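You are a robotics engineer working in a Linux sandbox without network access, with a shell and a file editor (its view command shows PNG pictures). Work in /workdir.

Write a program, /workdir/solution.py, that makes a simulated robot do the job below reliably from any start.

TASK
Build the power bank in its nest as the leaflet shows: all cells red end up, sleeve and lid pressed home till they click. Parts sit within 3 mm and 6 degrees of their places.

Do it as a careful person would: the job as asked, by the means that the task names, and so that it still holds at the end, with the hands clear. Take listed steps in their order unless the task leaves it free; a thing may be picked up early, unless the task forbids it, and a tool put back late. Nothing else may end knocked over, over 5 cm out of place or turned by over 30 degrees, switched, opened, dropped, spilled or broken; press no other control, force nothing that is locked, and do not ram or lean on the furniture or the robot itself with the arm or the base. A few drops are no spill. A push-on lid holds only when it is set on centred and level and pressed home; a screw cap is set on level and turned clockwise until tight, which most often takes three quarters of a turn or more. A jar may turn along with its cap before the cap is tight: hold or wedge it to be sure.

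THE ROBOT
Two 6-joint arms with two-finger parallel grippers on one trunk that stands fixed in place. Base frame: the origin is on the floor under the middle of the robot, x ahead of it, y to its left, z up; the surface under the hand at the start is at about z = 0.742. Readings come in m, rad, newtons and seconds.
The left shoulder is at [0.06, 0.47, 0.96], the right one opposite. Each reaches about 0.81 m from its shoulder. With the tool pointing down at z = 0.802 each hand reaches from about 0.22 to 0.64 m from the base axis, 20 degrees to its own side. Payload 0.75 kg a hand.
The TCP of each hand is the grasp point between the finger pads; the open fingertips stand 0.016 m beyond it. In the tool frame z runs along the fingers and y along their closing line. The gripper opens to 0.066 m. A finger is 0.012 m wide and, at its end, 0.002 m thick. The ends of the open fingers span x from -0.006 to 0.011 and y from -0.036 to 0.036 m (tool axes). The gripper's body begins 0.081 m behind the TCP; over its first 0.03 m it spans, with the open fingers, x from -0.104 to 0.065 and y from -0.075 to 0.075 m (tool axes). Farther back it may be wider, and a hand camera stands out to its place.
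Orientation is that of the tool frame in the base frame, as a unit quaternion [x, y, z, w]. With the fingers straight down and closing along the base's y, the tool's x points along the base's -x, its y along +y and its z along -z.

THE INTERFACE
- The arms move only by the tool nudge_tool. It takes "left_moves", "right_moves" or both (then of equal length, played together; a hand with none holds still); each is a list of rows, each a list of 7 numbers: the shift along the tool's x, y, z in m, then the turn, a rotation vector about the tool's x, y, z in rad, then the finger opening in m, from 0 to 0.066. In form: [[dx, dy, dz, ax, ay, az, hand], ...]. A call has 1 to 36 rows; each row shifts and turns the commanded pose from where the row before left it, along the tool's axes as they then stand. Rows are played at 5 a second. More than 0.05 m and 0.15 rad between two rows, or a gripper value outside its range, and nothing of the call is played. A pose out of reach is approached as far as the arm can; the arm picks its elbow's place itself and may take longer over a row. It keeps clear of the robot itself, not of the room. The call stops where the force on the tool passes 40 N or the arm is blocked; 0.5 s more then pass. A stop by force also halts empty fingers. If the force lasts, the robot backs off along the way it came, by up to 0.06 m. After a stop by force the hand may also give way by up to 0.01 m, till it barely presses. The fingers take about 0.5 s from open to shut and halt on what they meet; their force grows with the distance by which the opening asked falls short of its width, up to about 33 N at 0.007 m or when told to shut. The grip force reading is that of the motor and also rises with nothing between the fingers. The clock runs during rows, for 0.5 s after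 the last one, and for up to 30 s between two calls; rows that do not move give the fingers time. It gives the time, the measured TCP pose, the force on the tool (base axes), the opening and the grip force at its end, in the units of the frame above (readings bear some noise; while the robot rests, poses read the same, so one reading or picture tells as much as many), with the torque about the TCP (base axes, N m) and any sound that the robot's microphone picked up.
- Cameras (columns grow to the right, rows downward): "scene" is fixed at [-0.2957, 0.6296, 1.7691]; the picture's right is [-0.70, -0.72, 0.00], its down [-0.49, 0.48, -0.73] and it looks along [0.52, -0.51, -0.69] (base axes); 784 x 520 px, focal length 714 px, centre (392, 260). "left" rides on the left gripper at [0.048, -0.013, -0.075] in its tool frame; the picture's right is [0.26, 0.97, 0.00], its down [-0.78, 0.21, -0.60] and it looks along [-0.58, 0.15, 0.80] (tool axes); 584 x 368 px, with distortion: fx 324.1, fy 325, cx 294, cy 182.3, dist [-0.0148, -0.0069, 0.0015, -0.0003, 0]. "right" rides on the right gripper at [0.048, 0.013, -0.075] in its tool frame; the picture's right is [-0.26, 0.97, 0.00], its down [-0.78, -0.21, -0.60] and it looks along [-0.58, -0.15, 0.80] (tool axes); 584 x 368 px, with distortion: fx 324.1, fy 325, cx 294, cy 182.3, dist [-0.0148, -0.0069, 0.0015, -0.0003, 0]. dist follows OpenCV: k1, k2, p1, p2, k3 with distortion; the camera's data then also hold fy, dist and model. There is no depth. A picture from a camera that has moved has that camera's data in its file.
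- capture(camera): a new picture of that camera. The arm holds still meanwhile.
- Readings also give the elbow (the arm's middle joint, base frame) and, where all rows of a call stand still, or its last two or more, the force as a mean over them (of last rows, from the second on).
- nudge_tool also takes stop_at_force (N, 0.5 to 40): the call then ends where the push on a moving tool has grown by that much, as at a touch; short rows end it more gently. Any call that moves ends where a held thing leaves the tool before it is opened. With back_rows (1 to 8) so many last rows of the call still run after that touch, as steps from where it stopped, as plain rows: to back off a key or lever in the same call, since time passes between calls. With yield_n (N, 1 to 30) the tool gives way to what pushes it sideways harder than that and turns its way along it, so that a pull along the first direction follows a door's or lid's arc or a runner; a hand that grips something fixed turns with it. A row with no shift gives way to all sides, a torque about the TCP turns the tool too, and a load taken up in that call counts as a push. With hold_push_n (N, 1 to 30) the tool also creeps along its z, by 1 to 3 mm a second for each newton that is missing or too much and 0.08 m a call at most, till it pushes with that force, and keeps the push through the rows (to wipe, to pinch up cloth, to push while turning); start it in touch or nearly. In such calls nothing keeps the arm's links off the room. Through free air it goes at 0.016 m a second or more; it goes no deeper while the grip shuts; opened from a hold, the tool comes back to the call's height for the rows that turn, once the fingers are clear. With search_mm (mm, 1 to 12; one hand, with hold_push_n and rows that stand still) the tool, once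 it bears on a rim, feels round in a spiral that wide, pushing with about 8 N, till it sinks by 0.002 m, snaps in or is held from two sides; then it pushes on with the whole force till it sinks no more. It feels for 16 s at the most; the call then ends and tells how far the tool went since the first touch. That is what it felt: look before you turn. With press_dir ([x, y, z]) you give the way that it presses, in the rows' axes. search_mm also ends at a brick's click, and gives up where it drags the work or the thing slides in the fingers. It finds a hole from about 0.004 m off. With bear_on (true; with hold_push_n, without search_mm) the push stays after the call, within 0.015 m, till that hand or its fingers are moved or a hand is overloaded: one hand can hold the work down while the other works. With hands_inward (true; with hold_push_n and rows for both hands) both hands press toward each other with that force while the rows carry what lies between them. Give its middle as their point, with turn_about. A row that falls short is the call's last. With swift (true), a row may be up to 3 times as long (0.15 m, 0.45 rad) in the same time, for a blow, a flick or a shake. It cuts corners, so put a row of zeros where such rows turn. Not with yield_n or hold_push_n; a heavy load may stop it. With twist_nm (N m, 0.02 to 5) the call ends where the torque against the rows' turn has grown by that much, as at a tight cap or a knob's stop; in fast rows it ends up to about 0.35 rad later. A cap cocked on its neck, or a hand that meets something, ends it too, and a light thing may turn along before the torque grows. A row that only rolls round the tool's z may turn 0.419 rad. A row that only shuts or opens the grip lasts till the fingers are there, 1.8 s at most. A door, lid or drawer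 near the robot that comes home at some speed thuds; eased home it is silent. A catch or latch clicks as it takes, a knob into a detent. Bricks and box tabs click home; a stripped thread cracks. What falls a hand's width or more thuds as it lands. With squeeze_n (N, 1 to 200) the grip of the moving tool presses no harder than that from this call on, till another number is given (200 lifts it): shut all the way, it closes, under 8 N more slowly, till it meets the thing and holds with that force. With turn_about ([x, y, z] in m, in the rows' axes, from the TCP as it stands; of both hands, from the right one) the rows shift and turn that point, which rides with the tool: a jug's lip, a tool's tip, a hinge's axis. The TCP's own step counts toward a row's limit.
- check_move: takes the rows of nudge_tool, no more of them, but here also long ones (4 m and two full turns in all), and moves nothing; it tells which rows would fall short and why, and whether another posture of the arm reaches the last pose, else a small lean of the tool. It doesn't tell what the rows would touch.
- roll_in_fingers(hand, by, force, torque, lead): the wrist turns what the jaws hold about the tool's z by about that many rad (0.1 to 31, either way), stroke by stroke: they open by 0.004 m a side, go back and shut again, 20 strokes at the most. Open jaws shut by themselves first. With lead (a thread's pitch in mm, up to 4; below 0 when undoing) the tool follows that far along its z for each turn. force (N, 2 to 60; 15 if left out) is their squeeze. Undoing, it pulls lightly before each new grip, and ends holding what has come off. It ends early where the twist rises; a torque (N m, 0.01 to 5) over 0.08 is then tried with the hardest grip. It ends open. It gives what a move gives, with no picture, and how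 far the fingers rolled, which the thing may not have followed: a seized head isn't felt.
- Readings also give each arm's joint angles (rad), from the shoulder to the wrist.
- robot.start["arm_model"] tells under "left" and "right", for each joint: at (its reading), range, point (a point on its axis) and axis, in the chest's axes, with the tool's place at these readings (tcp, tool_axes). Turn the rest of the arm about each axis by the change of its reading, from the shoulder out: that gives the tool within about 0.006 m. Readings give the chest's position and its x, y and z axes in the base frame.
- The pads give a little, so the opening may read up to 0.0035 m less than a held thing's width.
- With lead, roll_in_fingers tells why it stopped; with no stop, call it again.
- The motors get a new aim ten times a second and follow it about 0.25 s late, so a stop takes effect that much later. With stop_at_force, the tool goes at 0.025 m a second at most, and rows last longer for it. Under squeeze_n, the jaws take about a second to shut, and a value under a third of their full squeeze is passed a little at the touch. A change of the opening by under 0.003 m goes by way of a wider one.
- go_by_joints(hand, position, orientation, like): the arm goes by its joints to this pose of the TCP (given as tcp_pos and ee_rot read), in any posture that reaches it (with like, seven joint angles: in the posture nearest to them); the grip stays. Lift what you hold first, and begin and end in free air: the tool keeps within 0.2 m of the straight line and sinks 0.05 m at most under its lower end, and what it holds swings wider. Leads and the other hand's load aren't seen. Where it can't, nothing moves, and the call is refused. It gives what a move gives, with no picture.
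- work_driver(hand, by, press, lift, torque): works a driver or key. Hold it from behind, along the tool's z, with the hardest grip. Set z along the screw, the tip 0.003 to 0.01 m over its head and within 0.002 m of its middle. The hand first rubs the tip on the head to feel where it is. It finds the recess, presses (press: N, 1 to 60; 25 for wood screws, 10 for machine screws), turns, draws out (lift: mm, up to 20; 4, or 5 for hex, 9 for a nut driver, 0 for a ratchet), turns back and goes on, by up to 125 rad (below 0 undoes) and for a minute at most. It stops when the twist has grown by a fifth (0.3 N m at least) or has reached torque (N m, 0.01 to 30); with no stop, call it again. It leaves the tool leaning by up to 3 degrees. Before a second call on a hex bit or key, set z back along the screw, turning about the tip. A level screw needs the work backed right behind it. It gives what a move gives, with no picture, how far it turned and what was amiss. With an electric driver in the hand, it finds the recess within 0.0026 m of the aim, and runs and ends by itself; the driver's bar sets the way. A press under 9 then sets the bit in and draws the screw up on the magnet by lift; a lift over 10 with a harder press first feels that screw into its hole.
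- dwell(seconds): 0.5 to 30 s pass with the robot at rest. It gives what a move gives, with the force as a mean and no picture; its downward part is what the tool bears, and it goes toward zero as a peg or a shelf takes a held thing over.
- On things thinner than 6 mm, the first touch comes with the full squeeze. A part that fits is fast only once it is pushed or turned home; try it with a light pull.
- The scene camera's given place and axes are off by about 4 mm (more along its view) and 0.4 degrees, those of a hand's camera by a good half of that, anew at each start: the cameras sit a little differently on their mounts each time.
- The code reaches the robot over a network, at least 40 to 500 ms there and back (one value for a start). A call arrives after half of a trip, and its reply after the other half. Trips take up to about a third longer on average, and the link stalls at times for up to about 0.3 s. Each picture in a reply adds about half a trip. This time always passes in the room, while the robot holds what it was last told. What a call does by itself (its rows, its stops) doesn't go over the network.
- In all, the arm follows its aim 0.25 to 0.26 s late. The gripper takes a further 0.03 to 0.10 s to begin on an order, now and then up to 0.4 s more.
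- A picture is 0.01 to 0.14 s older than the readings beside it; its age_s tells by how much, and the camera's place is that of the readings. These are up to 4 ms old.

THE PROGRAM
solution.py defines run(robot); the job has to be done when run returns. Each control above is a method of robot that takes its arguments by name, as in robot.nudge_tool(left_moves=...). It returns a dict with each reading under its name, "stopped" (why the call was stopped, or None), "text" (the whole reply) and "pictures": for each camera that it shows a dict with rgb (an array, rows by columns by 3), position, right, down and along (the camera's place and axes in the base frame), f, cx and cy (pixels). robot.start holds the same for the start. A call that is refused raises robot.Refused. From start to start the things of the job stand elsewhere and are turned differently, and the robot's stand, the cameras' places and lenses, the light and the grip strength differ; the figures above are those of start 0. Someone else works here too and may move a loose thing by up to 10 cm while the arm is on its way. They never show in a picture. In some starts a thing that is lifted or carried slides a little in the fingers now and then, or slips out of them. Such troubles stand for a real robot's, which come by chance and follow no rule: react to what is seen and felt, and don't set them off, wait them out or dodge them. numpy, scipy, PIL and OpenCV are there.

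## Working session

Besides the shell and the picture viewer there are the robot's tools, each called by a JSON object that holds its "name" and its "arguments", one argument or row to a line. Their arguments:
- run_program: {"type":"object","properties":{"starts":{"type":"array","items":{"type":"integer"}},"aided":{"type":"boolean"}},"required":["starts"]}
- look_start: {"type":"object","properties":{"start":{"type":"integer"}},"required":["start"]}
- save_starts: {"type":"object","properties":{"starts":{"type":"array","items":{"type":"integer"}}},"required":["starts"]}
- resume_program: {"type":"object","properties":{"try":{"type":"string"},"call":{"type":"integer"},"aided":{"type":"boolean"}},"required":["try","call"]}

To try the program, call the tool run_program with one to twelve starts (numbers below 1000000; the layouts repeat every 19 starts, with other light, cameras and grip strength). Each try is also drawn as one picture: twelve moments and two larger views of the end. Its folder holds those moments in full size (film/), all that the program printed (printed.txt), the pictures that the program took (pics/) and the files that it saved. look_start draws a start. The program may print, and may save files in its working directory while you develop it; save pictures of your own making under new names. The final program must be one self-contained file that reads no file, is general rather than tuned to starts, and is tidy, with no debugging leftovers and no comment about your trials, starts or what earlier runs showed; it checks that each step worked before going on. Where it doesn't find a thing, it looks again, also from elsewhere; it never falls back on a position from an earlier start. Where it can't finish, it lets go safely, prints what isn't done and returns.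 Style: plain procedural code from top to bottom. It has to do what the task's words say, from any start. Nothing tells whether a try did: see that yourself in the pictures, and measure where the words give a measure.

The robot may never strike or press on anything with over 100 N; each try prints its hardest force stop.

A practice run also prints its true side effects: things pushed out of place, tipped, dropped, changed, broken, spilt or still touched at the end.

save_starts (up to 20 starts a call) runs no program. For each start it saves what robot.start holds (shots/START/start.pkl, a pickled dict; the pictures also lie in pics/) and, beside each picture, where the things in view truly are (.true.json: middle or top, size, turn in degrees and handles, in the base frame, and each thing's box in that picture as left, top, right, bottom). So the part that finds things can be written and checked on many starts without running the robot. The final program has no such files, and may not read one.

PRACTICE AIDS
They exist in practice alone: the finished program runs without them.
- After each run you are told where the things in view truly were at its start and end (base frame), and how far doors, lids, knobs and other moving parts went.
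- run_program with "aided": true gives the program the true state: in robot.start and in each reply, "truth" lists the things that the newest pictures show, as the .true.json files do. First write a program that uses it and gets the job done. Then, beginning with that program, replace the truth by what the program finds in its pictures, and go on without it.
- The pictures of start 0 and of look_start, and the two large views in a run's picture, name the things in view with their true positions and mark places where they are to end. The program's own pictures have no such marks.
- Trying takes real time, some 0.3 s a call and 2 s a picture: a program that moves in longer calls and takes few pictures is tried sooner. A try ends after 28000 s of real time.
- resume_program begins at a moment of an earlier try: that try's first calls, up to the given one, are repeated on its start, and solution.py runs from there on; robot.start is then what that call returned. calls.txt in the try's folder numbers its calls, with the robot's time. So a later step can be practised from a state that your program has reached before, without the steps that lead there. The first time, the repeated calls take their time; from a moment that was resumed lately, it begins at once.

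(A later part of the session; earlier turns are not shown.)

```bash
cd /workdir; cat src/o_main.py
```

```text
# ----------------------------------------------------------------------------
# The job.
# ----------------------------------------------------------------------------

ORDER = ("cap", "green", "cage", *["cell"] * 6, "blue", "red", "button", "sleeve", "lid")
LATCHING = ("sleeve", "lid")
MOST_LEGS = 24
TIP_OVERS = ((0.55, 2), (0.72, 2), (0.72, 15), (0.82, 28), (0.85, 42))  # share of the steepest lean, and drop in mm
SEATS = {  # what a part sits on and where; over that, the heights of the first touch and of letting go; in mm
    "cap": ("nest", (0, 0, 0.2), 3.5, (0,)),
    "green": ("cap", (0, 0, 7.8), 5.2, (6.5, 8, 9.5, 11, 13)),
    "cage": ("cap", (0, 0, 9.4), 3.6, (0,)),
    "cell": ("cage", (0, 0, 0.9), 35, (10, 14, 18, 22, 26)),
    "blue": ("cage", (0, 0, 67.4), 13, (2.5,)),
    "red": ("cage", (0, 0, 74.1), 5.4, (1.8,)),
    "button": ("red", (*SWITCH, 3.65), 3.7, (1.2,)),
    "sleeve": ("cap", (0, 0, 7), 85, (2,)),
    "lid": ("sleeve", (0, 0, 75.4), 7, (2.5,)),
}


def begin(robot):
    """The records of both arms and of all things. Each camera's mount is trued up on its own fingers."""
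    names = [name for kind in KINDS for name in ([f"cell {k + 1}" for k in range(6)] if kind == "cell" else [kind])]
    job = Record(robot=robot, reply=robot.start, arms={}, things=[], clicks=0, pops=0, setbacks=0,
                 faced=[], hints=[], followed=[], dice=np.random.default_rng(0),
                 spread=block_diag(ARM_SPREAD, ARM_SPREAD, np.zeros((6 * len(names) + 6,) * 2)),
                 mat=np.zeros(GROUND.shape[:2], bool), unseen=np.ones(GROUND.shape[:2]))
    for k, name in enumerate(names + ["leaflet"]):
        sort = name.split()[0]
        job.things.append(Record(name=name, kind=sort, pose=None, holder=None, built=False, fallen=False,
                                 slot=48 + 6 * k, **vars(KINDS.get(sort) or kind(leaflet_shape(), "pale"))))
    job.named = {thing.name: thing for thing in job.things}
    for k, hand in enumerate(HANDS):
        joints = joints_read(robot.start, hand)
        mount = inv(tool_at(hand, joints)) @ view_of(robot.start["pictures"][hand]).stated
        job.arms[hand] = Record(hand=hand, slot=24 * k, joints=joints, zeros=np.zeros(6), mount=mount,
                                stated_mount=mount, base=np.eye(4), wobble=np.zeros(6), aim=joints,
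                                aim_known=False, opening=WIDE_OPEN, gap=robot.start[hand + "_opening"],
                                fence=WORK_AREA[1, 0], sticks=False, drag=0)
    for arm in job.arms.values():
        view = take_view(job, arm)
        track(job, view, Record(form=view.jaws, pose=np.eye(4), holder=arm, slot=None, fair=0.6, good=0.6), [])
        arm.tint = finger_tint(view)
    return job


def seats_for(job, sort):
    base, (x, y, z), entry, lifts = SEATS[sort]
    offsets = [pose(np.array([*xy, z]) * MM) for xy in (POCKETS if sort == "cell" else [(x, y)])]
    taken = [thing.pose[:3, 3] for thing in job.things if thing.built and thing.kind == sort]
    return [site(job.named[base], offset, entry * MM, lift * MM, lift / 8) for offset in offsets for lift in lifts
            if all(size((job.named[base].pose @ offset)[:3, 3] - other) > 10 * MM for other in taken)]


def seat_under(job, thing):
    """The free seat that a part is in or right over, if there is one."""
    seats = seats_for(job, thing.kind) if job.named[SEATS[thing.kind][0]].pose is not None else []
    return min((place for place in seats if size(miss_of_place(thing, place)[:2]) < 12 * MM),
               key=lambda place: size(miss_of_place(thing, place)[:2]), default=None)


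def room_on_mat(job, thing, points):
    """How far points are from the edge of the bare mat, and from all things but this one."""
    def indices(points):
        return np.moveaxis(points[..., :2] - GROUND[0, 0, :2], -1, 0) / PITCH

    free = np.uint8(job.mat)
    taken = np.round(indices(cloud_of(other for other in known(job) if other is not thing))).astype(int)
    free[tuple(np.clip(taken.T, 0, np.array(free.shape) - 1).T)] = 0
    room = cv2.distanceTransform(np.pad(free, 1), cv2.DIST_L2, 5)[1:-1, 1:-1] * PITCH
    return map_coordinates(room, indices(points), order=1)


def spots_for(job, thing, R=np.eye(3), count=12, drop=0.0, cost=0.0):
    """Places on the bare mat, away from the nest, where a thing that is turned by R can be set down or dropped."""
    stance = resting(thing.form, R)
    half = np.abs(apply(stance, thing.form["corners"]))[:, :2].max(axis=0)
    if drop:
        half = np.maximum(half, thing.form["high"][:2]) + 4 * MM + 0.2 * drop
    footprint = np.array(list(itertools.product(*np.linspace(-half, half, 5).T, [0])))
    points, yaws = GROUND[job.mat], np.arange(0, 360 / (thing.folds if R[2, 2] == 1 else 1), 30) * DEG
    spots = np.c_[np.repeat(points[:, :2], len(yaws), axis=0), np.tile(yaws, len(points))]
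    room = room_on_mat(job, thing, laid_out(spots, footprint)).min(axis=1).reshape(-1, len(yaws))
    away = np.linalg.norm(points - job.named["nest"].pose[:3, 3], axis=1, keepdims=True) - size(half)
    costs = 3 * np.maximum(1 - room / (45 * MM), 0) + 3 * np.maximum(1 - away / 0.14, 0)
    scores = (room > 14 * MM) * (away > 70 * MM) * (away < 0.39) / (1 + costs + 5 * np.abs(points[:, 1:2]))
    return [site(None, level(points[k], yaws[i]) @ stance, drop, drop, cost + costs[k, i])
            for k in best_apart(points * (1, 1, 0), scores.mean(axis=1), 45 * MM, count)
            for i in np.flatnonzero(scores[k])]


def tip_overs(job, thing):
    """Places where a part that has fallen over is let go leaning, so that it falls upright."""
    axis, half = ((1, 0, 0), thing.width / 2) if on_its_side(thing) else ((0, 1, 0), thing.form["high"][0])
    steepest = np.array(axis) * np.arctan2(half, thing.height / 2)
    return [place for rank, (share, drop) in enumerate(TIP_OVERS) for side in (SIDES if thing.folds == 1 else (1,))
            for place in spots_for(job, thing, turn(side * share * steepest), 4, drop * MM, 2 + 2 * rank)]


def on_nest(job, thing):
    local = apply(inv(job.named["nest"].pose) @ pose_of(thing), thing.cloud)
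    return (np.abs(local[:, :2]) < (52 * MM, 45 * MM)).all(axis=1).any()


def way_for(job, thing, to_seat, obstacles=None):
    """The next leg toward a thing's seat, or else toward a spot where it stands upright and out of the way."""
    upright, lying = spots_for(job, thing), []
    if is_lying(thing) and thing.kind == "cell":
        lying = spots_for(job, thing, LYING[:3, :3])
    elif is_lying(thing):
        to_seat, upright = False, upright + tip_overs(job, thing)
        angles = (90, -90) if thing.height > 5 * MM else (180,)
        lying = [place for angle in angles for place in spots_for(job, thing, about_y(angle * DEG), 6)]
    goals, spots = (seats_for(job, thing.kind), upright + lying) if to_seat else (upright, lying)
    if not goals or width_of(thing) > WIDE_OPEN - 6 * MM:
        return None
    best = None
    for rank, lean in enumerate([np.eye(4), *leans_for(thing)]):
        if not best or best.cost > RELAY_COST * (1 + rank + is_lying(thing)):
            leg = plan(job, thing, goals, spots, obstacles or known(job), lean)
            if leg:
                leg.cost += RELAY_COST * (min(rank, 0.5) if is_lying(thing) else rank)
            best = cheapest([best, leg])
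    return best and Record(**vars(best), thing=thing, to_seat=to_seat)


def way_down(job, thing):
    """A leg that rids the hand of its load; if no better place is found, it goes back where it came from."""
    return way_for(job, thing, False) or Record(arm=thing.holder, thing=thing, spin=np.eye(4),
                                                place=site(None, thing.origin, 2 * MM, 2 * MM))


def hindrance(job, leg):
    """The loose thing that is most in the way of the hand on this leg."""
    def room(other):
        jaws, cloud = jaws_shape(round(opening_for(leg.thing) / MM)), cloud_of([other])
        return min(distance_to(form, T, cloud) for form in (HAND, jaws) for T in (leg.thing.pose @ leg.grip, leg.tool))

    return min((other for other in loose_things(job) if other is not leg.thing), key=room, default=None)


def cheapest(legs):
    return min(filter(None, legs), key=lambda leg: leg.cost, default=None)


def next_leg(job, sort):
    """What to move next so that a thing of this sort gets built in."""
    for thing in known(job):
        if thing.holder:
            to_seat = thing.kind == sort and job.setbacks % 2 == 0
            return to_seat and way_for(job, thing, True) or way_down(job, thing)
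    loose = loose_things(job)
    astray = [thing for thing in loose if is_lying(thing) or on_nest(job, thing)]
    leg = cheapest(way_for(job, thing, thing.kind == sort) for thing in astray)
    if leg:
        return leg
    wanted = [thing for thing in loose if thing.kind == sort]
    leg = cheapest(way_for(job, thing, True) for thing in wanted)
    if not leg or leg.cost > 2 * RELAY_COST:
        fixed = [thing for thing in known(job) if thing.built or not thing.width]
        free = cheapest(way_for(job, thing, True, fixed) for thing in wanted)
        if free and (not leg or leg.cost > free.cost + RELAY_COST):
            return way_for(job, hindrance(job, free), False) or leg
    return leg


def sits_in(thing, T, place):
    """Whether a thing at T is down in its seat."""
    local = inv(pose_at(place)) @ T
    height, tilt = {"cell": (5, 6), "button": (2, 7), "lid": (3.2, 3)}.get(thing.kind, (2, 2.5))
    middle = apply(local, thing.form["middle"]) - thing.form["middle"]
    return size(middle[:2]) < 2.5 * MM and middle[2] < height * MM and tilt_of(local) < tilt * DEG


def face_top(job, thing):
    return face(job, middle_of(thing) + thing.form["middle"][2] * UP, 0.17 + thing.form["radius"], thing)


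def inspect(job, arm, thing, place):
    """Makes sure that a thing sits in its seat: it has to fit the picture there about as well as
    anywhere near. If in doubt, it is looked at from a second and a third side."""
    snug = free_axes(thing, pose_at(place), (0.6, 0.6, 0.3), 0.3, 0.8)
    for _ in range(3):
        view = look(job, arm, [*landmarks(job, place), thing])
        blinds, free_fit = blinds_for(job, view, thing), view.fits[thing.name]
        if thing.kind == "cell" and confirmed(view, thing) and red_end_seen(view, thing.pose, blinds) == False:
            turn_ends(job, thing)
            raise Trouble("the cell is the wrong way up")
        fits = filter(None, (free_fit, locate(view, thing.form, pose_at(place), 2 * snug, blinds)))
        if thing.built or confirmed(view, thing) and any(
                fit.support > free_fit.support - 0.04 and sits_in(thing, fit.pose, place) for fit in fits):
            believe_on(job, thing, place.base, place.offset, snug)
            track(job, view, thing, blinds)
            thing.built, thing.seat = True, place
            return
        doubt(job, thing, free_axes(thing, thing.pose, 1.5, 2, 2))
        arm = face_top(job, thing) or arm
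    raise Trouble(f"the {thing.kind} does not sit in its place")


def carry(job, leg):
    thing, arm = leg.thing, leg.arm
    if not thing.holder:
        pick_up(job, arm, thing, leg.grip)
        leg = way_for(job, thing, leg.to_seat) or leg
    clicks = job.clicks
    try:
        put_down(job, arm, thing, leg.place, leg.spin)
        if leg.place.base and thing.kind == "sleeve":
            press_home(job, arm, clicks, PUSHES[-1])
            if job.clicks == clicks and miss_of_place(thing, leg.place)[2] < -3 * MM:
                raise Trouble("the sleeve does not go down")
    except Trouble:
        if not (job.clicks > clicks and seat_under(job, thing) and grips(arm, thing)):
            raise
    let_go(job, arm, thing, leg.place)
    thing.built, thing.seat = job.clicks > clicks, leg.place
    if leg.place.base:
        inspect(job, arm, thing, leg.place)
    elif leg.place.lift:
        lose(job, thing)
    elif not confirmed(take_stock(job, arm), thing):
        raise Trouble(f"the {thing.kind} does not stand where it was put")


def settle(job, sort, clicked):
    """Sees to a part that has come to lie in its seat, or has caught on its rim; tells whether there is one."""
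    for thing in loose_things(job):
        place = thing.kind == sort and not is_lying(thing) and seat_under(job, thing)
        if place and sits_in(thing, thing.pose, place) and (clicked or sort not in LATCHING):
            arm = face_top(job, thing)
        elif place and sort == "green":
            way = miss_of_place(thing, place) + 15 * MM * thing.pose[:3, 2]
            arm = slide(job, thing, [unit(way * (1, 1, 0)) * (size(miss_of_place(thing, place)[:2]) + 3 * MM)])
            doubt(job, place.base, spread_of((1, 1, 0.1), (0.1, 0.1, 1)))
            believe_on(job, thing, place.base, place.offset, spread_of(2.5, (3, 3, 2)))
        else:
            continue
        if arm:
            inspect(job, arm, thing, place)
            return True
    return False


def square_up(job, board, button):
    """Setting the button down may twist the red board on its pins, so far that the lid would catch
    on it. The jaws, closed on the board where it lies, turn it back."""
    for _ in range(3):
        doubt(job, board, spread_of((0.5, 0.5, 0), (0, 0, 2.5)))
        arm = face_top(job, board)
        if not (arm and confirmed(look(job, arm, [job.named["nest"], board]), board)):
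            continue
        if abs(yaw_of(inv(pose_at(board.seat)) @ board.pose)) < 1.5 * DEG:
            return
        believe_on(job, board, board.seat.base, board.seat.offset, spread_of(0.3, 0.3))
        leg = plan(job, board, [board.seat], [], known(job), np.eye(4))
        if leg:
            reach_round(job, leg.arm, board, leg.grip)
            for opening in (board.width - 4 * MM, opening_for(board)):
                set_opening(job, leg.arm, opening, squeeze_n=SQUEEZE)
            rise(job, leg.arm, HOVER)
            set_opening(job, leg.arm, WIDE_OPEN)
            doubt(job, board, spread_of((1, 1, 0), (0, 0, 1.5)))
            believe_on(job, button, board, button.seat.offset, free_axes(button, button.pose, 1, 2, 2))
            button.built = False
            inspect(job, leg.arm, button, button.seat)


def clutter_on_mat(job):
    """Points where the mat is covered by something that is not known."""
    outlines, _ = cv2.findContours(np.uint8(job.mat), cv2.RETR_EXTERNAL, cv2.CHAIN_APPROX_SIMPLE)
    whole = cv2.convexHull(max(outlines, key=cv2.contourArea))
    covered = cv2.fillConvexPoly(np.zeros(job.mat.shape, "u1"), whole, 1) & ~job.mat
    points = GROUND[cv2.erode(covered, np.ones((3, 3))) > 0]
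    return points[KDTree(cloud_of(known(job))[:, :2]).query(points[:, :2])[0] > PITCH]


def way_out(job, thing):
    """Shifts, along two lines at most, that take a thing past what is round it to where the
    hand, which widens like a funnel, has more room and an easy reach."""
    body, middle = apply(thing.pose, thing.form["corners"]), middle_of(thing)
    clouds = [cloud_of([other]) for other in known(job) if other is not thing] + [clutter_on_mat(job)]
    clouds = [cloud[np.linalg.norm(cloud - middle, axis=1) < 0.25] for cloud in clouds]
    sides, around = ConvexHull(body[:, :2]).equations, some_of(np.vstack(clouds), 2000)
    outside = [cloud[cloud[:, 2] < body[:, 2].max() + 3 * MM, :2] @ sides[:, :2].T + sides[:, 2] for cloud in clouds]

    @lru_cache(None)
    def rooms(x, y):
        return np.array([(part - sides[:, :2] @ (x, y)).max(axis=1).min(initial=0) for part in outside if len(part)])

    def gain(way):
        end = middle + sum(way)
        funnel = np.linalg.norm(around[:, :2] - end[:2], axis=1) - 0.7 * np.minimum(around[:, 2] - TABLE, 0.09)
        return funnel.min(initial=thing.width / 2 + 25 * MM) - 0.5 * max(abs(end[0] - 0.4) - 0.1, 0) - 2 * MM * len(way)

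    steps = [25 * MM * about_z(heading * DEG)[:, 0] for heading in range(0, 360, 15)]
    ways = [[first] * m + [second] * n for first in steps for second in steps for m in range(5) for n in (1, 2)]
    for way in sorted(ways, key=lambda way: job.dice.normal(-gain(way), 0.3 * MM * job.setbacks)):
        if all((rooms(x, y) > rooms(0, 0) - 3 * MM).all() for x, y, _ in np.cumsum(np.repeat(way, 3, 0) / 3, 0)):
            return way
    raise Trouble(f"the {thing.kind} is hemmed in")


def work_loose(job, sort):
    """Where no way is found for a part, it is in turn looked at anew, and drawn to a better place."""
    for thing in [thing for thing in loose_things(job) if thing.kind == sort][:1]:
        if job.setbacks % 2:
            slide(job, thing, way_out(job, thing))
            thing.fallen = True
            lose(job, thing)
        else:
            unsettle(job, thing)


def get_ready(job):
    """Notices a thing that has left the fingers, and takes the hands out from among the things."""
    for arm in job.arms.values():
        thing = load_of(job, arm)
        if thing and not grips(arm, thing):
            thing.fallen, place = True, seat_under(job, thing)
            if place:
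                spread = free_axes(thing, pose_at(place), 2, 3, 2)
                believe_on(job, thing, place.base, raised(place.offset, 3 * MM), spread)
                unsettle(job, thing)
            else:
                lose(job, thing)
        get_clear(job, arm)


def make_fast(job):
    """Presses on lid and sleeve, as far as they are on, till each is held by its catch; tells whether they are.
    Pressing the lid may pop the sleeve's catch open, so the sleeve comes last."""
    presses = [(press, job.named[sort]) for press, sort in ((press_lid, "lid"), (press_sleeve, "sleeve"))
               if job.named[sort].built]
    for most, (press, thing) in itertools.product((11, 14, 17), presses):
        if job.clicks - job.pops < len(presses):
            try:
                get_ready(job)
                press(job, thing, most)
            except Trouble as trouble:
                print(f"Setback: {trouble}.")
    return job.clicks - job.pops >= len(presses)


def built_things(job):
    return sorted((thing for thing in job.things if thing.built), key=lambda thing: ORDER.index(thing.kind))


def knocked_off(job):
    """Whether two pictures show that the part that was built in last has left its seat; it is then given up as lost."""
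    parts = [thing for thing in job.things if thing.width]
    if not built_things(job) or job.clicks or any(thing.pose is None or thing.holder for thing in parts):
        return False
    top = built_things(job)[-1]
    for _ in range(2):
        arm = face_top(job, top)
        fit = arm and look(job, arm, [job.named["nest"], top]).fits[top.name]
        if not fit or fit.counts or fit.shown < 0.6:
            return False
    top.built, top.fallen = False, True
    lose(job, top)
    return True


def build_in(job, sort):
    """Gets one more thing of this sort into its seat, unless the one before has to be done again.
    Tells whether the work can go on."""
    done, clicks, stuck, job.setbacks = len(built_things(job)), job.clicks, 0, 0
    for _ in range(MOST_LEGS):
        leg = None
        try:
            get_ready(job)
            at_hand = any(thing.kind == sort and not thing.built for thing in known(job))
            search(job, 8 if at_hand and job.named["nest"].pose is not None else 30)
            if job.named["nest"].pose is None:
                return False
            if job.setbacks and knocked_off(job):
                return True
            if job.setbacks % 4 == 3 or not settle(job, sort, job.clicks > clicks):
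                leg = next_leg(job, sort)
                stuck = 0 if leg else stuck + 1
                if not leg:
                    work_loose(job, sort)
                    raise Trouble(f"no way is found to take the {sort} to its place")
                carry(job, leg)
            if sort == "button" and job.named[sort].built:
                square_up(job, job.named["red"], job.named[sort])
        except Trouble as trouble:
            print(f"Setback: {trouble}.")
            job.setbacks += 1
            for thing in loose_things(job):
                if thing is leg.thing if leg else thing.kind == sort and seat_under(job, thing):
                    unsettle(job, thing)
        if len(built_things(job)) > done:
            if make_fast(job) or job.clicks > clicks:
                return True
            job.named[sort].built = False
            unsettle(job, job.named[sort])
        if stuck > 5:
            break
    return False


def stands_in_nest(job):
    """Whether the bank, judged by its lid, has stayed in its place under the pressing."""
    lid = job.named["lid"]
    for _ in range(3):
        with contextlib.suppress(Trouble):
            arm = face(job, middle_of(lid), 0.25, lid)
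            if arm and confirmed(look(job, arm, [job.named["nest"], lid]), lid):
                local = inv(job.named["nest"].pose) @ lid.pose
                if size(local[:2, 3]) < 3 * MM and size(local[:3, 0] - (1, 0, 0)) + tilt_of(local) < 6 * DEG:
                    return True
    return False


def finish(job):
    """Sets down whatever is still held, and takes both hands away."""
    for arm in job.arms.values():
        for _ in range(3):
            with contextlib.suppress(Trouble):
                get_ready(job)
                if load_of(job, arm):
                    carry(job, way_down(job, load_of(job, arm)))
                park(job, arm)


def build(job):
    """Builds the parts in, one after the other; tells what is not done."""
    for _ in range(2 * len(ORDER)):
        if len(built_things(job)) == len(ORDER) or not build_in(job, ORDER[len(built_things(job))]):
            break
    left = list(ORDER[len(built_things(job)):])
    if not left and job.clicks - job.pops < len(LATCHING):
        left.append("a catch has not clicked")
    if not left and not stands_in_nest(job):
        left.append("the bank does not stand true in its nest")
    return left


def run(robot):
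    job = begin(robot)
    survey(job)
    search(job)
    left = build(job)
    finish(job)
    print(f"Not done: {', '.join(left)}." if left else "The power bank is built; sleeve and lid have clicked.")
```

```bash
cd /workdir; cat src/n_handle.py
```

```text
# ----------------------------------------------------------------------------
# Handling: picking up, lowering into a place, letting go.
# ----------------------------------------------------------------------------

SQUEEZE = 32
LIGHT_PUSH = 4 * MM
PUSHES = (1, 1.5, 2, 3.5, 5, 6, 7, 8, 9, 10, 11, 12.5, 14, 15.5, 17)
FEEL_ROUND = np.array([(0, 0, 0), (0, 0, 0), (1, 0, 0), (-1, 0, 0), (0, 1, 0), (0, -1, 0)]) * 1.2 * MM


def lower(job, arm, miss_of, until, entry=-np.inf, within=0.9 * MM):
    """Lowers the tool till it is `until` above its goal or is held up, steering by the miss that
    `miss_of` tells. Above the height `entry` it is in free air, and goes no lower till the
    level miss is small enough for the height that is left. Steering makes the tool sag, so it ends
    once the tool is too low. Gives the height that it has got to."""
    height, stuck, waits = -miss_of()[2], 0, 0
    for _ in range(80):
        miss = miss_of()
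        sunk, height = height + miss[2], -miss[2]
        free = height > entry
        if free and sunk > MM:
            arm.drag = np.clip(bearing(arm), 0, 8 * MM)
        pressed = bearing(arm) - arm.drag
        stuck = stuck + 1 if pressed > 0.6 * LIGHT_PUSH and sunk < 0.4 * MM else 0
        to_go = height - (max(entry, until) if height > entry - 2 * MM else until)
        wait = free and waits < 14 and size(miss[:2]) > within + np.clip(0.2 * (to_go - 3 * MM), 0, 2.5 * MM)
        if stuck > 3 or height < until + (-1.5 if wait else 0.5) * MM:
            break
        sink = min(np.clip(0.5 * to_go, 2.5 * MM, 8 * MM), height - until + 0.5 * MM) * (not wait)
        steer(job, arm, miss, max(min(sink, LIGHT_PUSH * (1 + free) - pressed), -MM), free)
        waits += wait
    return -miss_of()[2]


def come_down_to(job, arm, tool):
    follow(job, arm, [motor_angles(arm, tool)], stride=15 * MM)


def grips(arm, thing):
    return abs(arm.gap - width_of(thing) + MM) < 3 * MM


def check_table(job, arm, thing, close=False):
    """Makes sure that whatever shows in the picture has stayed where it was. From `close` by, the thing has to show."""
    expected = [(other, other.pose) for other in known(job) if other is thing or other.kind in KINDS and is_sure(other)]
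    view = take_stock(job, arm)
    fit = view.fits.get(thing.name)
    missed = not thing.built and not confirmed(view, thing) and (close or fit and fit.shown > 0.6)
    for other, T in expected:
        gone = other.pose is None or other is thing and missed
        if gone or size(step_between(T, other.pose) / np.repeat([20 * MM, 20 * DEG], 3)) > 1:
            raise Trouble(f"the {other.kind} is not where it was")


def reach_round(job, arm, thing, grip):
    """Takes the open fingers down to either side of a thing."""
    def miss():
        return apply(thing.pose @ grip, TIP) - apply(tool_pose(arm), TIP)

    clear = max(apply(thing.pose, thing.form["corners"])[:, 2].max() - apply(thing.pose @ grip, TIP)[2], 0)
    arm.opening = WIDE_OPEN
    travel(job, arm, raised(thing.pose @ grip, clear + HOVER))
    doubt(job, thing, free_axes(thing, thing.pose, (3, 3, 0.5), 0.3, 3))
    check_table(job, arm, thing)
    come_down_to(job, arm, raised(thing.pose @ grip, clear + 28 * MM))
    come_down_to(job, arm, raised(thing.pose @ grip, clear + 14 * MM))
    check_table(job, arm, thing, close=True)
    arm.opening = opening_for(thing)
    by_touch = apply(thing.pose @ grip, TIP)[2] < MAT + 2 * MM and is_thin(thing)
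    height = lower(job, arm, miss, *((-3 * MM, 2 * MM) if by_touch else (0,)), within=1.2 * MM)
    for other in [job.named["stand"], *loose_things(job)]:
        if other.pose is not None and other is not thing and size(middle_of(other) - middle_of(thing)) < 0.2:
            doubt(job, other, free_axes(other, other.pose, (1.2, 1.2, 0.1), 0.2, 1))
    if height > (3.5 if by_touch else 2) * MM:
        raise Trouble(f"the fingers do not get round the {thing.kind}")


def grasp(job, arm, thing, grip):
    reach_round(job, arm, thing, grip)
    set_opening(job, arm, 0, squeeze_n=SQUEEZE)
    if not grips(arm, thing):
        set_opening(job, arm, max(opening_for(thing), arm.gap + 6 * MM))
        raise Trouble(f"the {thing.kind} is not in the fingers")
    take_hold(job, arm, thing)


def pick_up(job, arm, thing, grip):
    grasp(job, arm, thing, grip)
    rise(job, arm, HOVER)
    get_clear(job, arm)
    check_load(job, arm, thing)


def take_hold(job, arm, thing):
    """The jaws centre the thing and square it to their closing line; the rest stays as it was seen."""
    middle = pose(UP * thing.height / 2)
    held = inv(tool_pose(arm)) @ thing.pose @ middle
    axis = held[:3, 2 if thing.folds == ROUND or on_its_side(thing) else 1]
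    squared = unit(axis * ((1, 0, 1) if thing.folds == ROUND else (0, 1, 0)))
    held = moved(held, np.r_[0, -held[1, 3], 0, np.cross(axis, squared)])
    held, thing.lay, thing.origin = held @ inv(middle), is_lying(thing), thing.pose
    believe(job, thing, held, spread_of((0, 0.3, 0), (0.4, 0, 0.4)) + slide_in_jaws(held, 1, 1.5), arm)


def slide_in_jaws(held, shift, angle):
    """The covariance of a slide along the pads, and of a swing about the line between them."""
    X = carried_to(TIP, held[:3, 3])
    return X @ spread_of((shift, 0.05, shift), (0.05, angle, 0.05)) @ X.T


def allow_for_swing(job, view, thing):
    """Starts a held thing's estimate anew if the picture shows it clearly slid or swung in the fingers."""
    def fit_at(swing, shift, angle):
        held = pose(TIP, about_y(swing * DEG)) @ pose(-TIP) @ thing.pose
        spread = axes @ slide_in_jaws(held, shift, angle) @ axes.T + spread_of(0.4, 0.4)
        return locate(view, thing.form, tool @ held, spread, blinds, 2)

    tool, blinds = tool_pose(view.arm), blinds_for(job, view, thing)
    axes = np.kron(np.eye(2), tool[:3, :3])
    steady = fit_at(0, 0.8, 1.5)
    swung = max(filter(None, (fit_at(swing, 2.5, 2.5) for swing in (0, -5, 5, -10, 10, -16, 16))),
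                key=lambda fit: fit.evidence, default=None)
    if swung and swung.support > thing.fair and (not steady or swung.evidence > steady.evidence + 12):
        held = inv(tool) @ swung.pose
        believe(job, thing, held, spread_of(0.3, 0.4) + slide_in_jaws(held, 1, 1.5), view.arm)


def check_load(job, arm, thing, others=()):
    """Sees how the thing now sits in the fingers; tells whether the picture showed that."""
    if not grips(arm, thing):
        raise Trouble(f"the {thing.kind} is no longer in the fingers")
    for shift, angle, leeway in ((0.5, 1, 0), (2, 3, 0.12)):
        view = look(job, arm, others)
        allow_for_swing(job, view, thing)
        doubt(job, thing, slide_in_jaws(thing.pose, shift, angle))
        fit = track(job, view, thing, blinds_for(job, view, thing), leeway)
        if fit and fit.counts:
            return True
    return False


def landmarks(job, place):
    nest = job.named["nest"]
    return [nest] + [place.base] * (place.base is not nest) if place.base else []


def miss_of_place(thing, place):
    return pose_at(place)[:3, 3] - pose_of(thing)[:3, 3]


def put_down(job, arm, thing, place, spin):
    """Lowers the held thing into a place. Where it meets the rim, it is lifted and tried a little aside.
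    A thing that is let go above the rim has to be high enough for the opening fingers to miss that."""
    def tool_goal():
        return pose_at(place) @ spin @ inv(thing.pose)

    def miss():
        return miss_of_place(thing, place) + aside

    around, clicks = landmarks(job, place), job.clicks
    seated = max(place.lift + MM, 2 * MM) if place.base else place.lift + 6 * MM
    for base in around[1:]:
        doubt(job, base, spread_of((0.3, 0.3, 0.1), (0.1, 0.1, 0.3)))
    travel(job, arm, raised(tool_goal(), place.entry + HOVER))
    check_load(job, arm, thing, around)
    come_down_to(job, arm, raised(tool_goal(), place.entry + 30 * MM))
    for aside in FEEL_ROUND:
        come_down_to(job, arm, raised(tool_goal(), place.entry + 17 * MM))
        if not check_load(job, arm, thing, around) and place.base:
            raise Trouble(f"the {thing.kind} does not show in the fingers")
        if place.base:
            lower(job, arm, miss, max(place.entry + 6 * MM, place.lift + 3 * MM), within=1.5 * MM)
            look(job, arm, [thing, *around])
        height = lower(job, arm, miss, place.lift or -MM, place.entry, 0.9 * MM if place.base else 5 * MM)
        if place.lift > place.entry:
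            look(job, arm, [thing, *around])
            if abs(lower(job, arm, miss, place.lift, place.entry, 0.4 * MM) - place.lift) < 3 * MM:
                return
        elif height < max(seated, place.entry - 4 * MM) or job.clicks > clicks:
            return
        seated = min(seated, height - 0.8 * MM)
        rise(job, arm, 28 * MM)
    raise Trouble(f"the {thing.kind} does not go into its place")


def press_home(job, arm, clicks, most):
    """Pushes harder and harder till there have been more than `clicks` clicks, or up to the force `most`.
    It goes no further than it must, because an overloaded catch pops open again."""
    anchor = arm.joints
    for force in PUSHES:
        if job.clicks == clicks and force <= most:
            bear_down(job, arm, anchor, force)


def let_go(job, arm, thing, place):
    """Eases the grip, then opens as wide as there is room, with the arm slack so that it does not spring aside."""
    if not place.lift or thing.built:
        slacken(job, arm)
    tool, cloud = tool_pose(arm), cloud_of(known(job))
    openings = [opening_for(thing, margin * MM) for margin in (8 if place.base else 30, 6, 4.5, 3.2, 1.5)]
    rooms = [distance_to(jaws_shape(round(opening / MM)), tool, cloud, 2 * MM) for opening in openings]
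    spread = free_axes(thing, pose_at(place), 2.5, 3, 2)
    if place.base:
        believe_on(job, thing, place.base, place.offset, spread)
    else:
        believe(job, thing, raised(pose_of(thing), place.offset[2, 3] - pose_of(thing)[2, 3]), spread)
    send(job, arm, np.zeros((2, 6)), squeeze_n=3)
    set_opening(job, arm, openings[-1])
    opening = openings[np.argmax(np.array(rooms) >= min(1.5 * MM, rooms[-1]))]
    if opening > arm.opening + 3 * MM:
        set_opening(job, arm, opening)
    rise(job, arm, HOVER)
    set_opening(job, arm, WIDE_OPEN)


def way_to_point(job, thing, top, way, slants, rolls):
    """The best arm and tool pose, of those with these angles, for the shut fingertips to touch the point
    `top` of a thing and to go on by the offsets `way`."""
    turns = [about_z(heading * DEG) @ about_y(np.pi - slant * DEG) @ about_z(roll * DEG)
             for heading in range(0, 360, 10) for slant in slants for roll in rolls]
    tools = np.array([pose(apply(thing.pose, top) - R @ TIP, R) for R in turns])
    options = [(cost, arm, tool) for arm in job.arms.values() for cost, tool in zip(
        posture_cost(arm, pose(way[-1]) @ tools) + posture_cost(arm, raised(tools, HOVER)), tools)]
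    cloud, best, least = cloud_of(other for other in known(job) if other is not thing), None, np.inf
    for cost, arm, tool in sorted(options, key=lambda option: option[0]):
        for offset in way:
            if cost < least:
                cost += crowding(arm, thing, moved(thing.pose, offset), moved(tool, offset + 3 * MM * UP), 0, cloud)
        best, least = ((arm, tool), cost) if cost < least else (best, least)
    return best


def point_at(job, thing, top, way=np.zeros((1, 3))):
    """Takes the shut fingertips to just over the point `top` of a thing; gives the arm."""
    found = (way_to_point(job, thing, top, way, range(0, 31, 15), (0, 180))
             or way_to_point(job, thing, top, way, range(20, 71, 10), range(0, 360, 30)))
    if not found:
        raise Trouble(f"the fingers cannot get at the {thing.kind}")
    arm, tool = found
    arm.opening = WIDE_OPEN
    travel(job, arm, raised(tool, HOVER))
    check_table(job, arm, thing)
    arm.opening = 0
    come_down_to(job, arm, raised(pose(apply(thing.pose, top) - tool[:3, :3] @ TIP, tool[:3, :3]), 18 * MM))
    lower(job, arm, lambda: apply(thing.pose, top) - apply(tool_pose(arm), TIP), 3.5 * MM, 3.5 * MM, 1.5 * MM)
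    return arm


def lift_off(job, arm):
    """The shoulder alone takes the fingertips off what they bear on, so that they do not drag it."""
    slacken(job, arm)
    follow(job, arm, [arm.joints - np.eye(6)[1] * 0.012], stride=6 * MM)
    rise(job, arm, HOVER)
    set_opening(job, arm, WIDE_OPEN)


def slide(job, thing, shifts):
    """Drags a thing with the fingertips, which bear on it lightly, till they have made each of the shifts
    or are held up; gives the arm."""
    points, way = apply(thing.pose, thing.cloud) - middle_of(thing), np.cumsum([np.zeros(3), *shifts], axis=0)
    top = thing.cloud[np.argmax(points[:, 2] - np.linalg.norm(points[:, :2], axis=1))]
    arm = point_at(job, thing, top, way)
    for shift in shifts:
        lower(job, arm, lambda: (apply(thing.pose, top) - apply(tool_pose(arm), TIP)) * UP, -12 * MM, np.inf)
        goal = tool_pose(arm)[:3, 3] + shift
        for _ in range(int(size(shift) / (3 * MM)) + 5):
            if (goal - tool_pose(arm)[:3, 3]) @ shift > 0:
                shift_aim(job, arm, 3 * MM * unit(shift) + 0.5 * (bearing(arm) - arm.drag - LIGHT_PUSH) * UP)
    lift_off(job, arm)
    return arm


def press_lid(job, lid, most):
    """Presses on the lid between its openings. Held in the jaws, it would jerk the sleeve off its catch."""
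    clicks = job.clicks
    arm = point_at(job, lid, np.array([0, 3 * MM, lid.height]))
    try:
        press_home(job, arm, clicks, most)
    finally:
        lift_off(job, arm)


def press_sleeve(job, sleeve, most):
    """Grips the sleeve where it stands and presses it down; a push on the lid does not make its catch take."""
    leg, clicks = plan(job, sleeve, [sleeve.seat], [], known(job), np.eye(4)), job.clicks
    if not leg:
        raise Trouble("the fingers cannot get at the sleeve")
    grasp(job, leg.arm, sleeve, leg.grip)
    try:
        press_home(job, leg.arm, clicks, most)
    finally:
        let_go(job, leg.arm, sleeve, sleeve.seat)
```

```bash
cd /workdir; cat src/l_find.py
```

```text
# ----------------------------------------------------------------------------
# Finding things: rough poses from colours and outlines, then a fit of the shape.
# ----------------------------------------------------------------------------

WORK_AREA = np.array([(0.16, -0.66), (0.8, 0.58)])
LYING = resting(KINDS["cell"].form, about_y(np.pi / 2))
UNSEEN = 0.4
GRAZING = 0.3
COLOURS = {  # lowest and highest hue, saturation and value; black's value is told in that of the fingers
    "red": ((-20, 0.12, 0.2), (17, 1, 9)),
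    "orange": ((12, 0.3, 0.45), (44, 1, 9)),
    "yellow": ((36, 0.25, 0.35), (66, 1, 9)),
    "green": ((120, 0.15, 0.08), (172, 1, 9)),
    "teal": ((168, 0.4, 0.04), (203, 1, 9)),
    "mat": ((198, 0.3, 0.12), (220, 0.85, 9)),
    "blue": ((214, 0.2, 0.3), (245, 1, 9)),
    "ground": ((-30, 0.25, 0.12), (330, 1, 9)),
    "dark": ((-30, 0, 0), (330, 0.28, 0.65)),
    "black": ((-30, 0, 0), (330, 0.25, 2.3)),
    "grey": ((-30, 0, 0.1), (330, 0.28, 9)),
    "pale": ((-30, 0, 0.4), (330, 0.28, 9)),
}


def ground(pitch):
    xs, ys = (np.arange(low, high, pitch) for low, high in WORK_AREA.T)
    return np.array(np.meshgrid(xs, ys, TABLE, indexing="ij"))[..., 0].transpose(1, 2, 0)


PITCH = 10 * MM
GROUND = ground(PITCH)


def within_bounds(job, points, aside=0.6):
    """Whether points lie between the table's edge, which runs just before the mat, and the wall, and not
    at the next workplace."""
    x, y, edge = points[..., 0], points[..., 1], GROUND[np.argmax(job.mat.sum(axis=1) > 15), 0, 0] - 0.03
    return (x > edge) & (x < job.arms["left"].fence - 0.02) & (np.abs(y - job.named["leaflet"].pose[1, 3]) < aside)


def finger_tint(view):
    """The camera's colour cast, read off the black fingers."""
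    pixels = project(view, apply(tool_pose(view.arm), cloud_on(view.jaws)))
    colours = sample(view.rgb, pixels[None, in_picture(view, pixels)])[0] + 1.0
    return np.median(colours / colours.mean(axis=1, keepdims=True), axis=0).astype("f4")


def colour_map(view, colour):
    """1 where the picture has this colour, 0 where it has not, and UNSEEN on the fingers and the border."""
    if colour not in view.colours:
        hsv = cv2.cvtColor(cv2.GaussianBlur(view.rgb, (0, 0), 0.6) / (255 * view.arm.tint), cv2.COLOR_RGB2HSV)
        hsv[..., 0] = (hsv[..., 0] + 30) % 360 - 30
        fingers = np.zeros(hsv.shape[:2], "u1")
        for corners in view.jaws["solids"]:
            pixels = project(view, apply(view.pose @ inv(view.arm.mount), corners[corners[:, 2] > -60 * MM]))
            cv2.fillConvexPoly(fingers, cv2.convexHull(pixels.astype("i4")), 1)
        if colour == "black":
            hsv[..., 2] /= np.median(hsv[fingers > 0, 2])
        shares = np.where(fingers, UNSEEN, cv2.inRange(hsv, *np.array(COLOURS[colour], float)) / 255).astype("f4")
        shares[(0, -1), :] = shares[:, (0, -1)] = UNSEEN
        view.colours[colour] = shares
    return view.colours[colour]


def share_of(view, colour, points):
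    """For each row of points, the share that has this colour."""
    return pick(colour_map(view, colour), project(view, points)).mean(axis=-1)


def in_range(view, thing, points):
    return np.linalg.norm(points - view.pose[:3, 3], axis=-1) < 0.45 + 2 * thing.form["radius"]


def laid_out(spots, points):
    """The points, turned and shifted for each of the spots (x, y, yaw)."""
    flat = (points[:, 0] + 1j * points[:, 1]) * np.exp(1j * spots[:, 2:]) + spots[:, :1] + 1j * spots[:, 1:2]
    return np.stack([flat.real, flat.imag, np.broadcast_to(points[:, 2], flat.shape)], axis=-1)


def spots_round(spots, steps):
    return (spots[:, None] + np.array(list(itertools.product((-1, 0, 1), repeat=3))) * steps).reshape(-1, 3)


def colour_of(thing):
    return "black" if thing.fallen and thing.colour == "dark" else thing.colour


def colour_score(view, thing, stance, spots, samples=14):
    """The share of a thing that has its colour. A fallen one also has to stand out from what is round
    it, and must not be seen edge on, where any straight line would pass for it."""
    middle = thing.form["middle"]
    body = middle + 0.75 * (some_of(thing.cloud, samples) - middle)
    score = share_of(view, colour_of(thing), laid_out(spots, apply(stance, body)))
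    if thing.fallen and thing.folds < ROUND:
        around = rim(0, 0, 2 * thing.form["high"][0] / MM + 24, thing.width / MM + 24, 12, thing.height / MM / 2)
        around = laid_out(spots, apply(stance, some_of(around[0][1][:, :3], 12)))
        score *= np.minimum(2.5 * (1 - share_of(view, colour_of(thing), around)), 1)
        origins, tips = np.moveaxis(laid_out(spots, apply(stance, np.array([middle, middle + UP]))), 1, 0)
        score *= np.abs((unit(view.pose[:3, 3] - origins) * (tips - origins)).sum(axis=1)) > GRAZING
    for colour, points in thing.marks if stance[2, 2] > 0.5 else ():
        score *= np.minimum(2 * share_of(view, colour, laid_out(spots, apply(stance, points))), 1)
    return score


def outline_score(view, thing, stance, spots, slack):
    """How well the picture bears out the edges that show from above; for a fallen thing, from the camera's side."""
    toward = view.pose[:2, 3] - spots[:, :2]
    quarters = np.round((np.arctan2(toward[:, 1], toward[:, 0]) - spots[:, 2]) / (np.pi / 2)) % 4 * thing.fallen
    scores = np.zeros(len(spots))
    for quarter in np.unique(quarters):
        eye, own = apply(inv(stance), about_z(quarter * np.pi / 2) @ (0.5 * thing.fallen, 0, 2)), quarters == quarter
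        rows = edges_seen_from(thing.form, eye)
        rows = some_of(rows[~hidden(thing.form, np.eye(4), eye, rows[:, :3])], 48)
        pixels = project(view, laid_out(spots[own], apply(stance, rows[:, :3])))
        tangents = project(view, laid_out(spots[own], apply(stance, rows[:, :3] + MM * rows[:, 3:6]))) - pixels
        layer = np.round(np.arctan2(tangents[..., 0], -tangents[..., 1]) * BEARINGS / (2 * np.pi)).astype(int)
        evidence = pick(evidence_maps(view, slack), pixels, BEARINGS + layer % BEARINGS)
        scores[own] = evidence @ rows[:, 10] / (255 * rows[:, 10].sum())
    return scores


def best_apart(spots, scores, apart, count):
    """The best of the spots, no two of which are nearer to each other than `apart` on all axes."""
    best, scores = [], scores.copy()
    while len(best) < count and scores.max(initial=0) > 0:
        best.append(scores.argmax())
        away = spots - spots[best[-1]]
        scores[(np.abs(np.c_[away[:, :2], wrap(away[:, 2])]) < apart).all(axis=1)] = 0
    return best


def rough_poses(job, view, thing, stance, blinds, count):
    """Where things of this kind may stand in the picture, the likeliest first."""
    pitch = max(4 * MM, thing.form["radius"] / 10)
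    turns = 2 * np.pi / (thing.folds if abs(stance[2, 2]) > 0.99 else 1 if thing.fallen else 2)
    steps = np.array([pitch, pitch, min(turns, max(pitch / thing.form["radius"] * 2, 10 * DEG))])
    middles = ground(pitch).reshape(-1, 3) * (1, 1, 0) + apply(stance, thing.form["middle"])
    near = pick(cv2.dilate(colour_map(view, colour_of(thing)), np.ones((7, 7))), project(view, middles)) > 0.5
    if thing.fallen:
        near &= within_bounds(job, middles)
    elif thing.kind == "stand" and job.named["leaflet"].pose is not None:
        near &= within_bounds(job, middles, 0.45)
    middles = middles[near & in_range(view, thing, middles)]
    middles = middles[unhidden(view, middles, blinds)]
    yaws = np.arange(0, turns - 0.01, steps[2])
    spots = some_of(np.c_[np.repeat(middles[:, :2], len(yaws), axis=0), np.tile(yaws, len(middles))], 30000)
    for slack, keep in ((4, 60), (3, 30), (2, count)):
        scores = colour_score(view, thing, stance, spots)
        order = np.argsort(-scores)[:min(np.sum(scores > 0.45), 6000)]
        spots, scores = spots[order], scores[order] * outline_score(view, thing, stance, spots[order], slack)
        best = best_apart(spots, scores, (2.5 * pitch, 2.5 * pitch, 0.5), keep)
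        found, steps = [(scores[k], level((*spots[k, :2], 0), spots[k, 2]) @ stance) for k in best], steps / 2
        spots = spots_round(spots[best], steps)
    return found


def end_over_end(T):
    return T @ pose(UP * 65 * MM, about_y(np.pi))


def red_end_seen(view, T, blinds):
    """Whether the top of a cell at T is its red end; None if the picture shows neither end well."""
    for is_top, end in ((True, T), (False, end_over_end(T))):
        points = apply(end, ring(0, 0, 12, 64.5)[0][1][:, :3])
        facing = unit(view.pose[:3, 3] - points.mean(axis=0)) @ end[:3, 2]
        points = points[unhidden(view, points, blinds)]
        if facing > 0.38 and len(points) >= 6:
            red, green = (share_of(view, colour, points) for colour in ("red", "green"))
            return is_top if red > 0.3 else not is_top if green > 0.8 and red == 0 else None
    return None


def lies_flat(thing, T):
    """Whether a thing at T lies on the mat with one of its faces."""
    return np.abs(T[2, :3]).max() > np.cos(2 * DEG) and abs(lowest_of([(thing.form, T)]) - MAT) < MM


def at_rest(thing, T, shift, yaw):
    """What is known of a thing found at T: it rests on something, and one that is not upright may lean."""
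    if thing.fallen:
        height, tilt = (1, 0.7) if lies_flat(thing, T) else (7, 8)
    else:
        height, tilt = (4, 4) if tilt_of(T) > 0.5 else (thing.foot[1] / MM, 0.5)
    return free_axes(thing, T, (shift, shift, height), tilt, yaw)


def keep_above_mat(job, thing):
    """Tells the filter that a thing's lowest corner is not below the mat."""
    for _ in range(3):
        corner = min(apply(thing.pose, thing.form["corners"]), key=lambda point: point[2])
        if corner[2] < MAT - MM:
            row = np.zeros(len(job.spread))
            row[thing.slot:thing.slot + 6] = carried_to(thing.pose[:3, 3], corner)[2]
            doubt(job, thing, spread_of((0, 0, (MAT - corner[2]) / MM), 0))
            gain = job.spread @ row / (row @ job.spread @ row + (0.5 * MM) ** 2)
            correct(job, gain * (MAT - corner[2]))
            job.spread -= np.outer(gain, row @ job.spread)


def stances_of(job, thing):
    """The poses over the ground in which to look for a thing, in groups that are tried one after the
    other. A thing that fell may lie any way up, lean on something, or lie on top of something."""
    if not thing.fallen:
        return [[raised(stance, TABLE + thing.foot[0])] for stance in [np.eye(4)] + [LYING] * (thing.kind == "cell")]
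    tops = [apply(other.pose, UP * other.height)[2] - MAT for other in job.things if other.built]
    floors = np.unique(np.round(np.r_[0, 1, np.array(tops) / (12 * MM)])) * 12 * MM + MAT
    eighths = range(-7 if thing.folds == 1 else 0, 9)
    turns = [(0, k) for k in eighths] + [(k, 0) for k in eighths if k % 8 and thing.folds < ROUND]
    return [[raised(resting(thing.form, turn(np.array([x, y, 0]) * np.pi / 8)), floor)
             for x, y in turns for floor in (floors if (x + y) % 4 == 0 else floors[:1])]]


def first_fit(job, view, thing, T, blinds):
    """Fits a thing near a rough pose, whose distance is less sure than its direction."""
    thing.pose = T
    rows = errors_in_view(job, view.arm, thing)[:, :48]
    ray = unit(middle_of(thing) - view.pose[:3, 3])
    across = (np.eye(3) - np.outer(ray, ray)) @ carried_to(T[:3, 3], middle_of(thing))[:3]
    thing.pose = None
    spread = rows @ job.spread[:48, :48] @ rows.T + at_rest(thing, T, 60, 6) + spread_of(0.1, 0.1)
    spread = np.linalg.inv(np.linalg.inv(spread) + across.T @ across / (2 * MM + thing.form["radius"] / 30) ** 2)
    return locate(view, thing.form, T, spread, blinds)


def overlaps(job, thing, T):
    """Whether a thing at T would stand where another one is. One that fell may be in or on a built one."""
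    middle = thing.form["middle"]
    core = apply(T, middle + 0.6 * (some_of(thing.cloud, 60) - middle))
    for other in known(job):
        local = apply(inv(pose_of(other)), core)
        inside = ((local > other.form["low"]) & (local < other.form["high"])).all(axis=1)
        holds = (other.kind, thing.kind) in (("stand", "cell"), ("nest", "cell"))
        if inside.mean() > 0.4 and not holds and not (thing.fallen and other.built and other.colour != thing.colour):
            return True
    return False


def floats(job, thing, T):
    """Whether a thing at T would hang in the air."""
    return (lowest_of([(thing.form, T)]) > TABLE + 25 * MM
            and distance_to(thing.form, T, cloud_of(known(job))) > 10 * MM)


def ways_up(thing, T):
    """T, and for a fallen thing also T turned over in each way that keeps its outline."""
    if not thing.fallen or thing.kind == "cell":
        return [T]
    middle = pose(UP * thing.height / 2)
    poses = [T @ middle @ pose(R=turn(np.pi * axis)) @ inv(middle) for axis in np.eye(3)[:3 if thing.folds == 1 else 1]]
    return [T] + [raised(P, lowest_of([(thing.form, T)]) - lowest_of([(thing.form, P)])) for P in poses]


def proposals(job, view, thing):
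    """Good fits of a thing in this picture, each with its rough pose; those that fall a little short are
    kept as hints. Of a fallen thing's fits only the best one is given, and rather a flat one."""
    blinds, fits = blinds_for(job, view), []
    plain = 0.62 if thing.height < 15 * MM and thing.folds < ROUND else 0.5
    for stances in stances_of(job, thing):
        rough = [(score + 0.1 * thing.fallen * lies_flat(thing, T), T)
                 for stance in stances for score, T in rough_poses(job, view, thing, stance, blinds, 4)
                 if score > 0.3 and not (thing.fallen and (floats(job, thing, T) or overlaps(job, thing, T)))]
        rough.sort(key=lambda option: -option[0])
        for score, T in [(score, P) for score, T in rough[:14] for P in ways_up(thing, T)]:
            good, whole = thing.good, 0.85 if thing.kind == "stand" else 0.6
            if thing.kind == "cell" and tilt_of(T) > 0.5:
                good, whole, T = 0.75, 0.9, end_over_end(T) if red_end_seen(view, T, blinds) == False else T
            elif thing.fallen:
                good = max(good, 0.77 * (tilt_of(T) > 0.5)) - 0.1 * lies_flat(thing, T)
            fit = first_fit(job, view, thing, T, blinds)
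            if not fit or overlaps(job, thing, fit.pose):
                continue
            if thing.fallen and colour_score(view, thing, fit.pose, np.zeros((1, 3)), 60) < plain:
                continue
            promise = fit.support - good + 0.15 * min(fit.shown - whole, 0)
            if fit.support > good and fit.shown > whole:
                fits.append((fit, T, thing))
            elif promise > (-0.05 if thing.kind == "stand" else -0.12) and fit.shown > 0.4:
                job.hints.append(Record(thing=thing, pose=fit.pose, promise=promise + score / 2))
        if fits:
            break
    fits.sort(key=lambda proposal: -proposal[0].evidence - 15 * lies_flat(thing, proposal[1]))
    return fits[:1] if thing.fallen else fits


def discover(job, view):
    """Looks in a picture for all things whose place is not known. Where two would fit, the better fit wins."""
    while True:
        missing = {thing.kind: thing for thing in job.things if thing.pose is None and thing.kind in KINDS}
        found = [proposal for thing in missing.values() for proposal in proposals(job, view, thing)]
        if not found:
            return
        fit, T, thing = max(found, key=lambda proposal: proposal[0].support)
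        believe(job, thing, T, at_rest(thing, T, 60, 30))
        absorb(job, view, thing, fit)
        thing.sightings, thing.ends_seen = [], int(thing.kind != "cell")
        note_sighting(job, view, thing)


def note_sighting(job, view, thing):
    """For a cell, each picture that shows one of its ends votes on which way round it is."""
    thing.sightings.append(unit(middle_of(thing) - view.pose[:3, 3]))
    thing.misses = 0
    right_way = red_end_seen(view, thing.pose, blinds_for(job, view, thing)) if thing.kind == "cell" else None
    thing.ends_seen += {True: 1, False: -1, None: 0}[right_way]
    if thing.ends_seen < 0:
        turn_ends(job, thing)
    if thing.fallen:
        keep_above_mat(job, thing)


def turn_ends(job, cell):
    believe(job, cell, end_over_end(cell.pose), free_axes(cell, cell.pose, 3, 4, 4))
    cell.ends_seen = 1


def find_leaflet(views):
    """The leaflet stands where, in all pictures, its margins look pale and unlike what shows just beyond them."""
    def margins(gap):
        along, heights = np.linspace(-190, 190, 14), np.linspace(15, 245, 9)
        x, z = np.array([(x, gap) for x in along] + [(k * (211 - gap), z) for k in SIDES for z in heights]).T
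        return np.c_[x, 0.572 * z - 96, z + 4.5] * MM + BARE_TABLE * UP

    def agreement(view, spots, gap):
        inside, outside = (project(view, laid_out(spots, margins(k * gap))) for k in SIDES)
        step = np.linalg.norm(sample(view.rgb, inside).astype("f4") - sample(view.rgb, outside), axis=-1)
        seen = pick(colour_map(view, "pale"), outside) != np.float32(UNSEEN)
        return (seen * (pick(colour_map(view, "pale"), inside) == 1) * np.minimum(step / 40, 1)).sum(axis=1)

    for view in views:
        view.pose = tool_pose(view.arm, view.joints) @ view.arm.mount
    steps = np.array([16 * MM, 16 * MM, 6 * DEG])
    spots = np.array([(x, y, yaw) for x, y, _ in ground(steps[0]).reshape(-1, 3) if x > 0.4
                      for yaw in np.arange(-132 * DEG, -47 * DEG, steps[2])])
    for gap in (12, 8, 5, 3):
        scores = sum(agreement(view, spots, gap) for view in views)
        best, steps = spots[best_apart(spots, scores, 1.5 * steps, 30)], steps / 2
        spots = spots_round(best, steps)
    return level((*best[0, :2], BARE_TABLE), best[0, 2])
```

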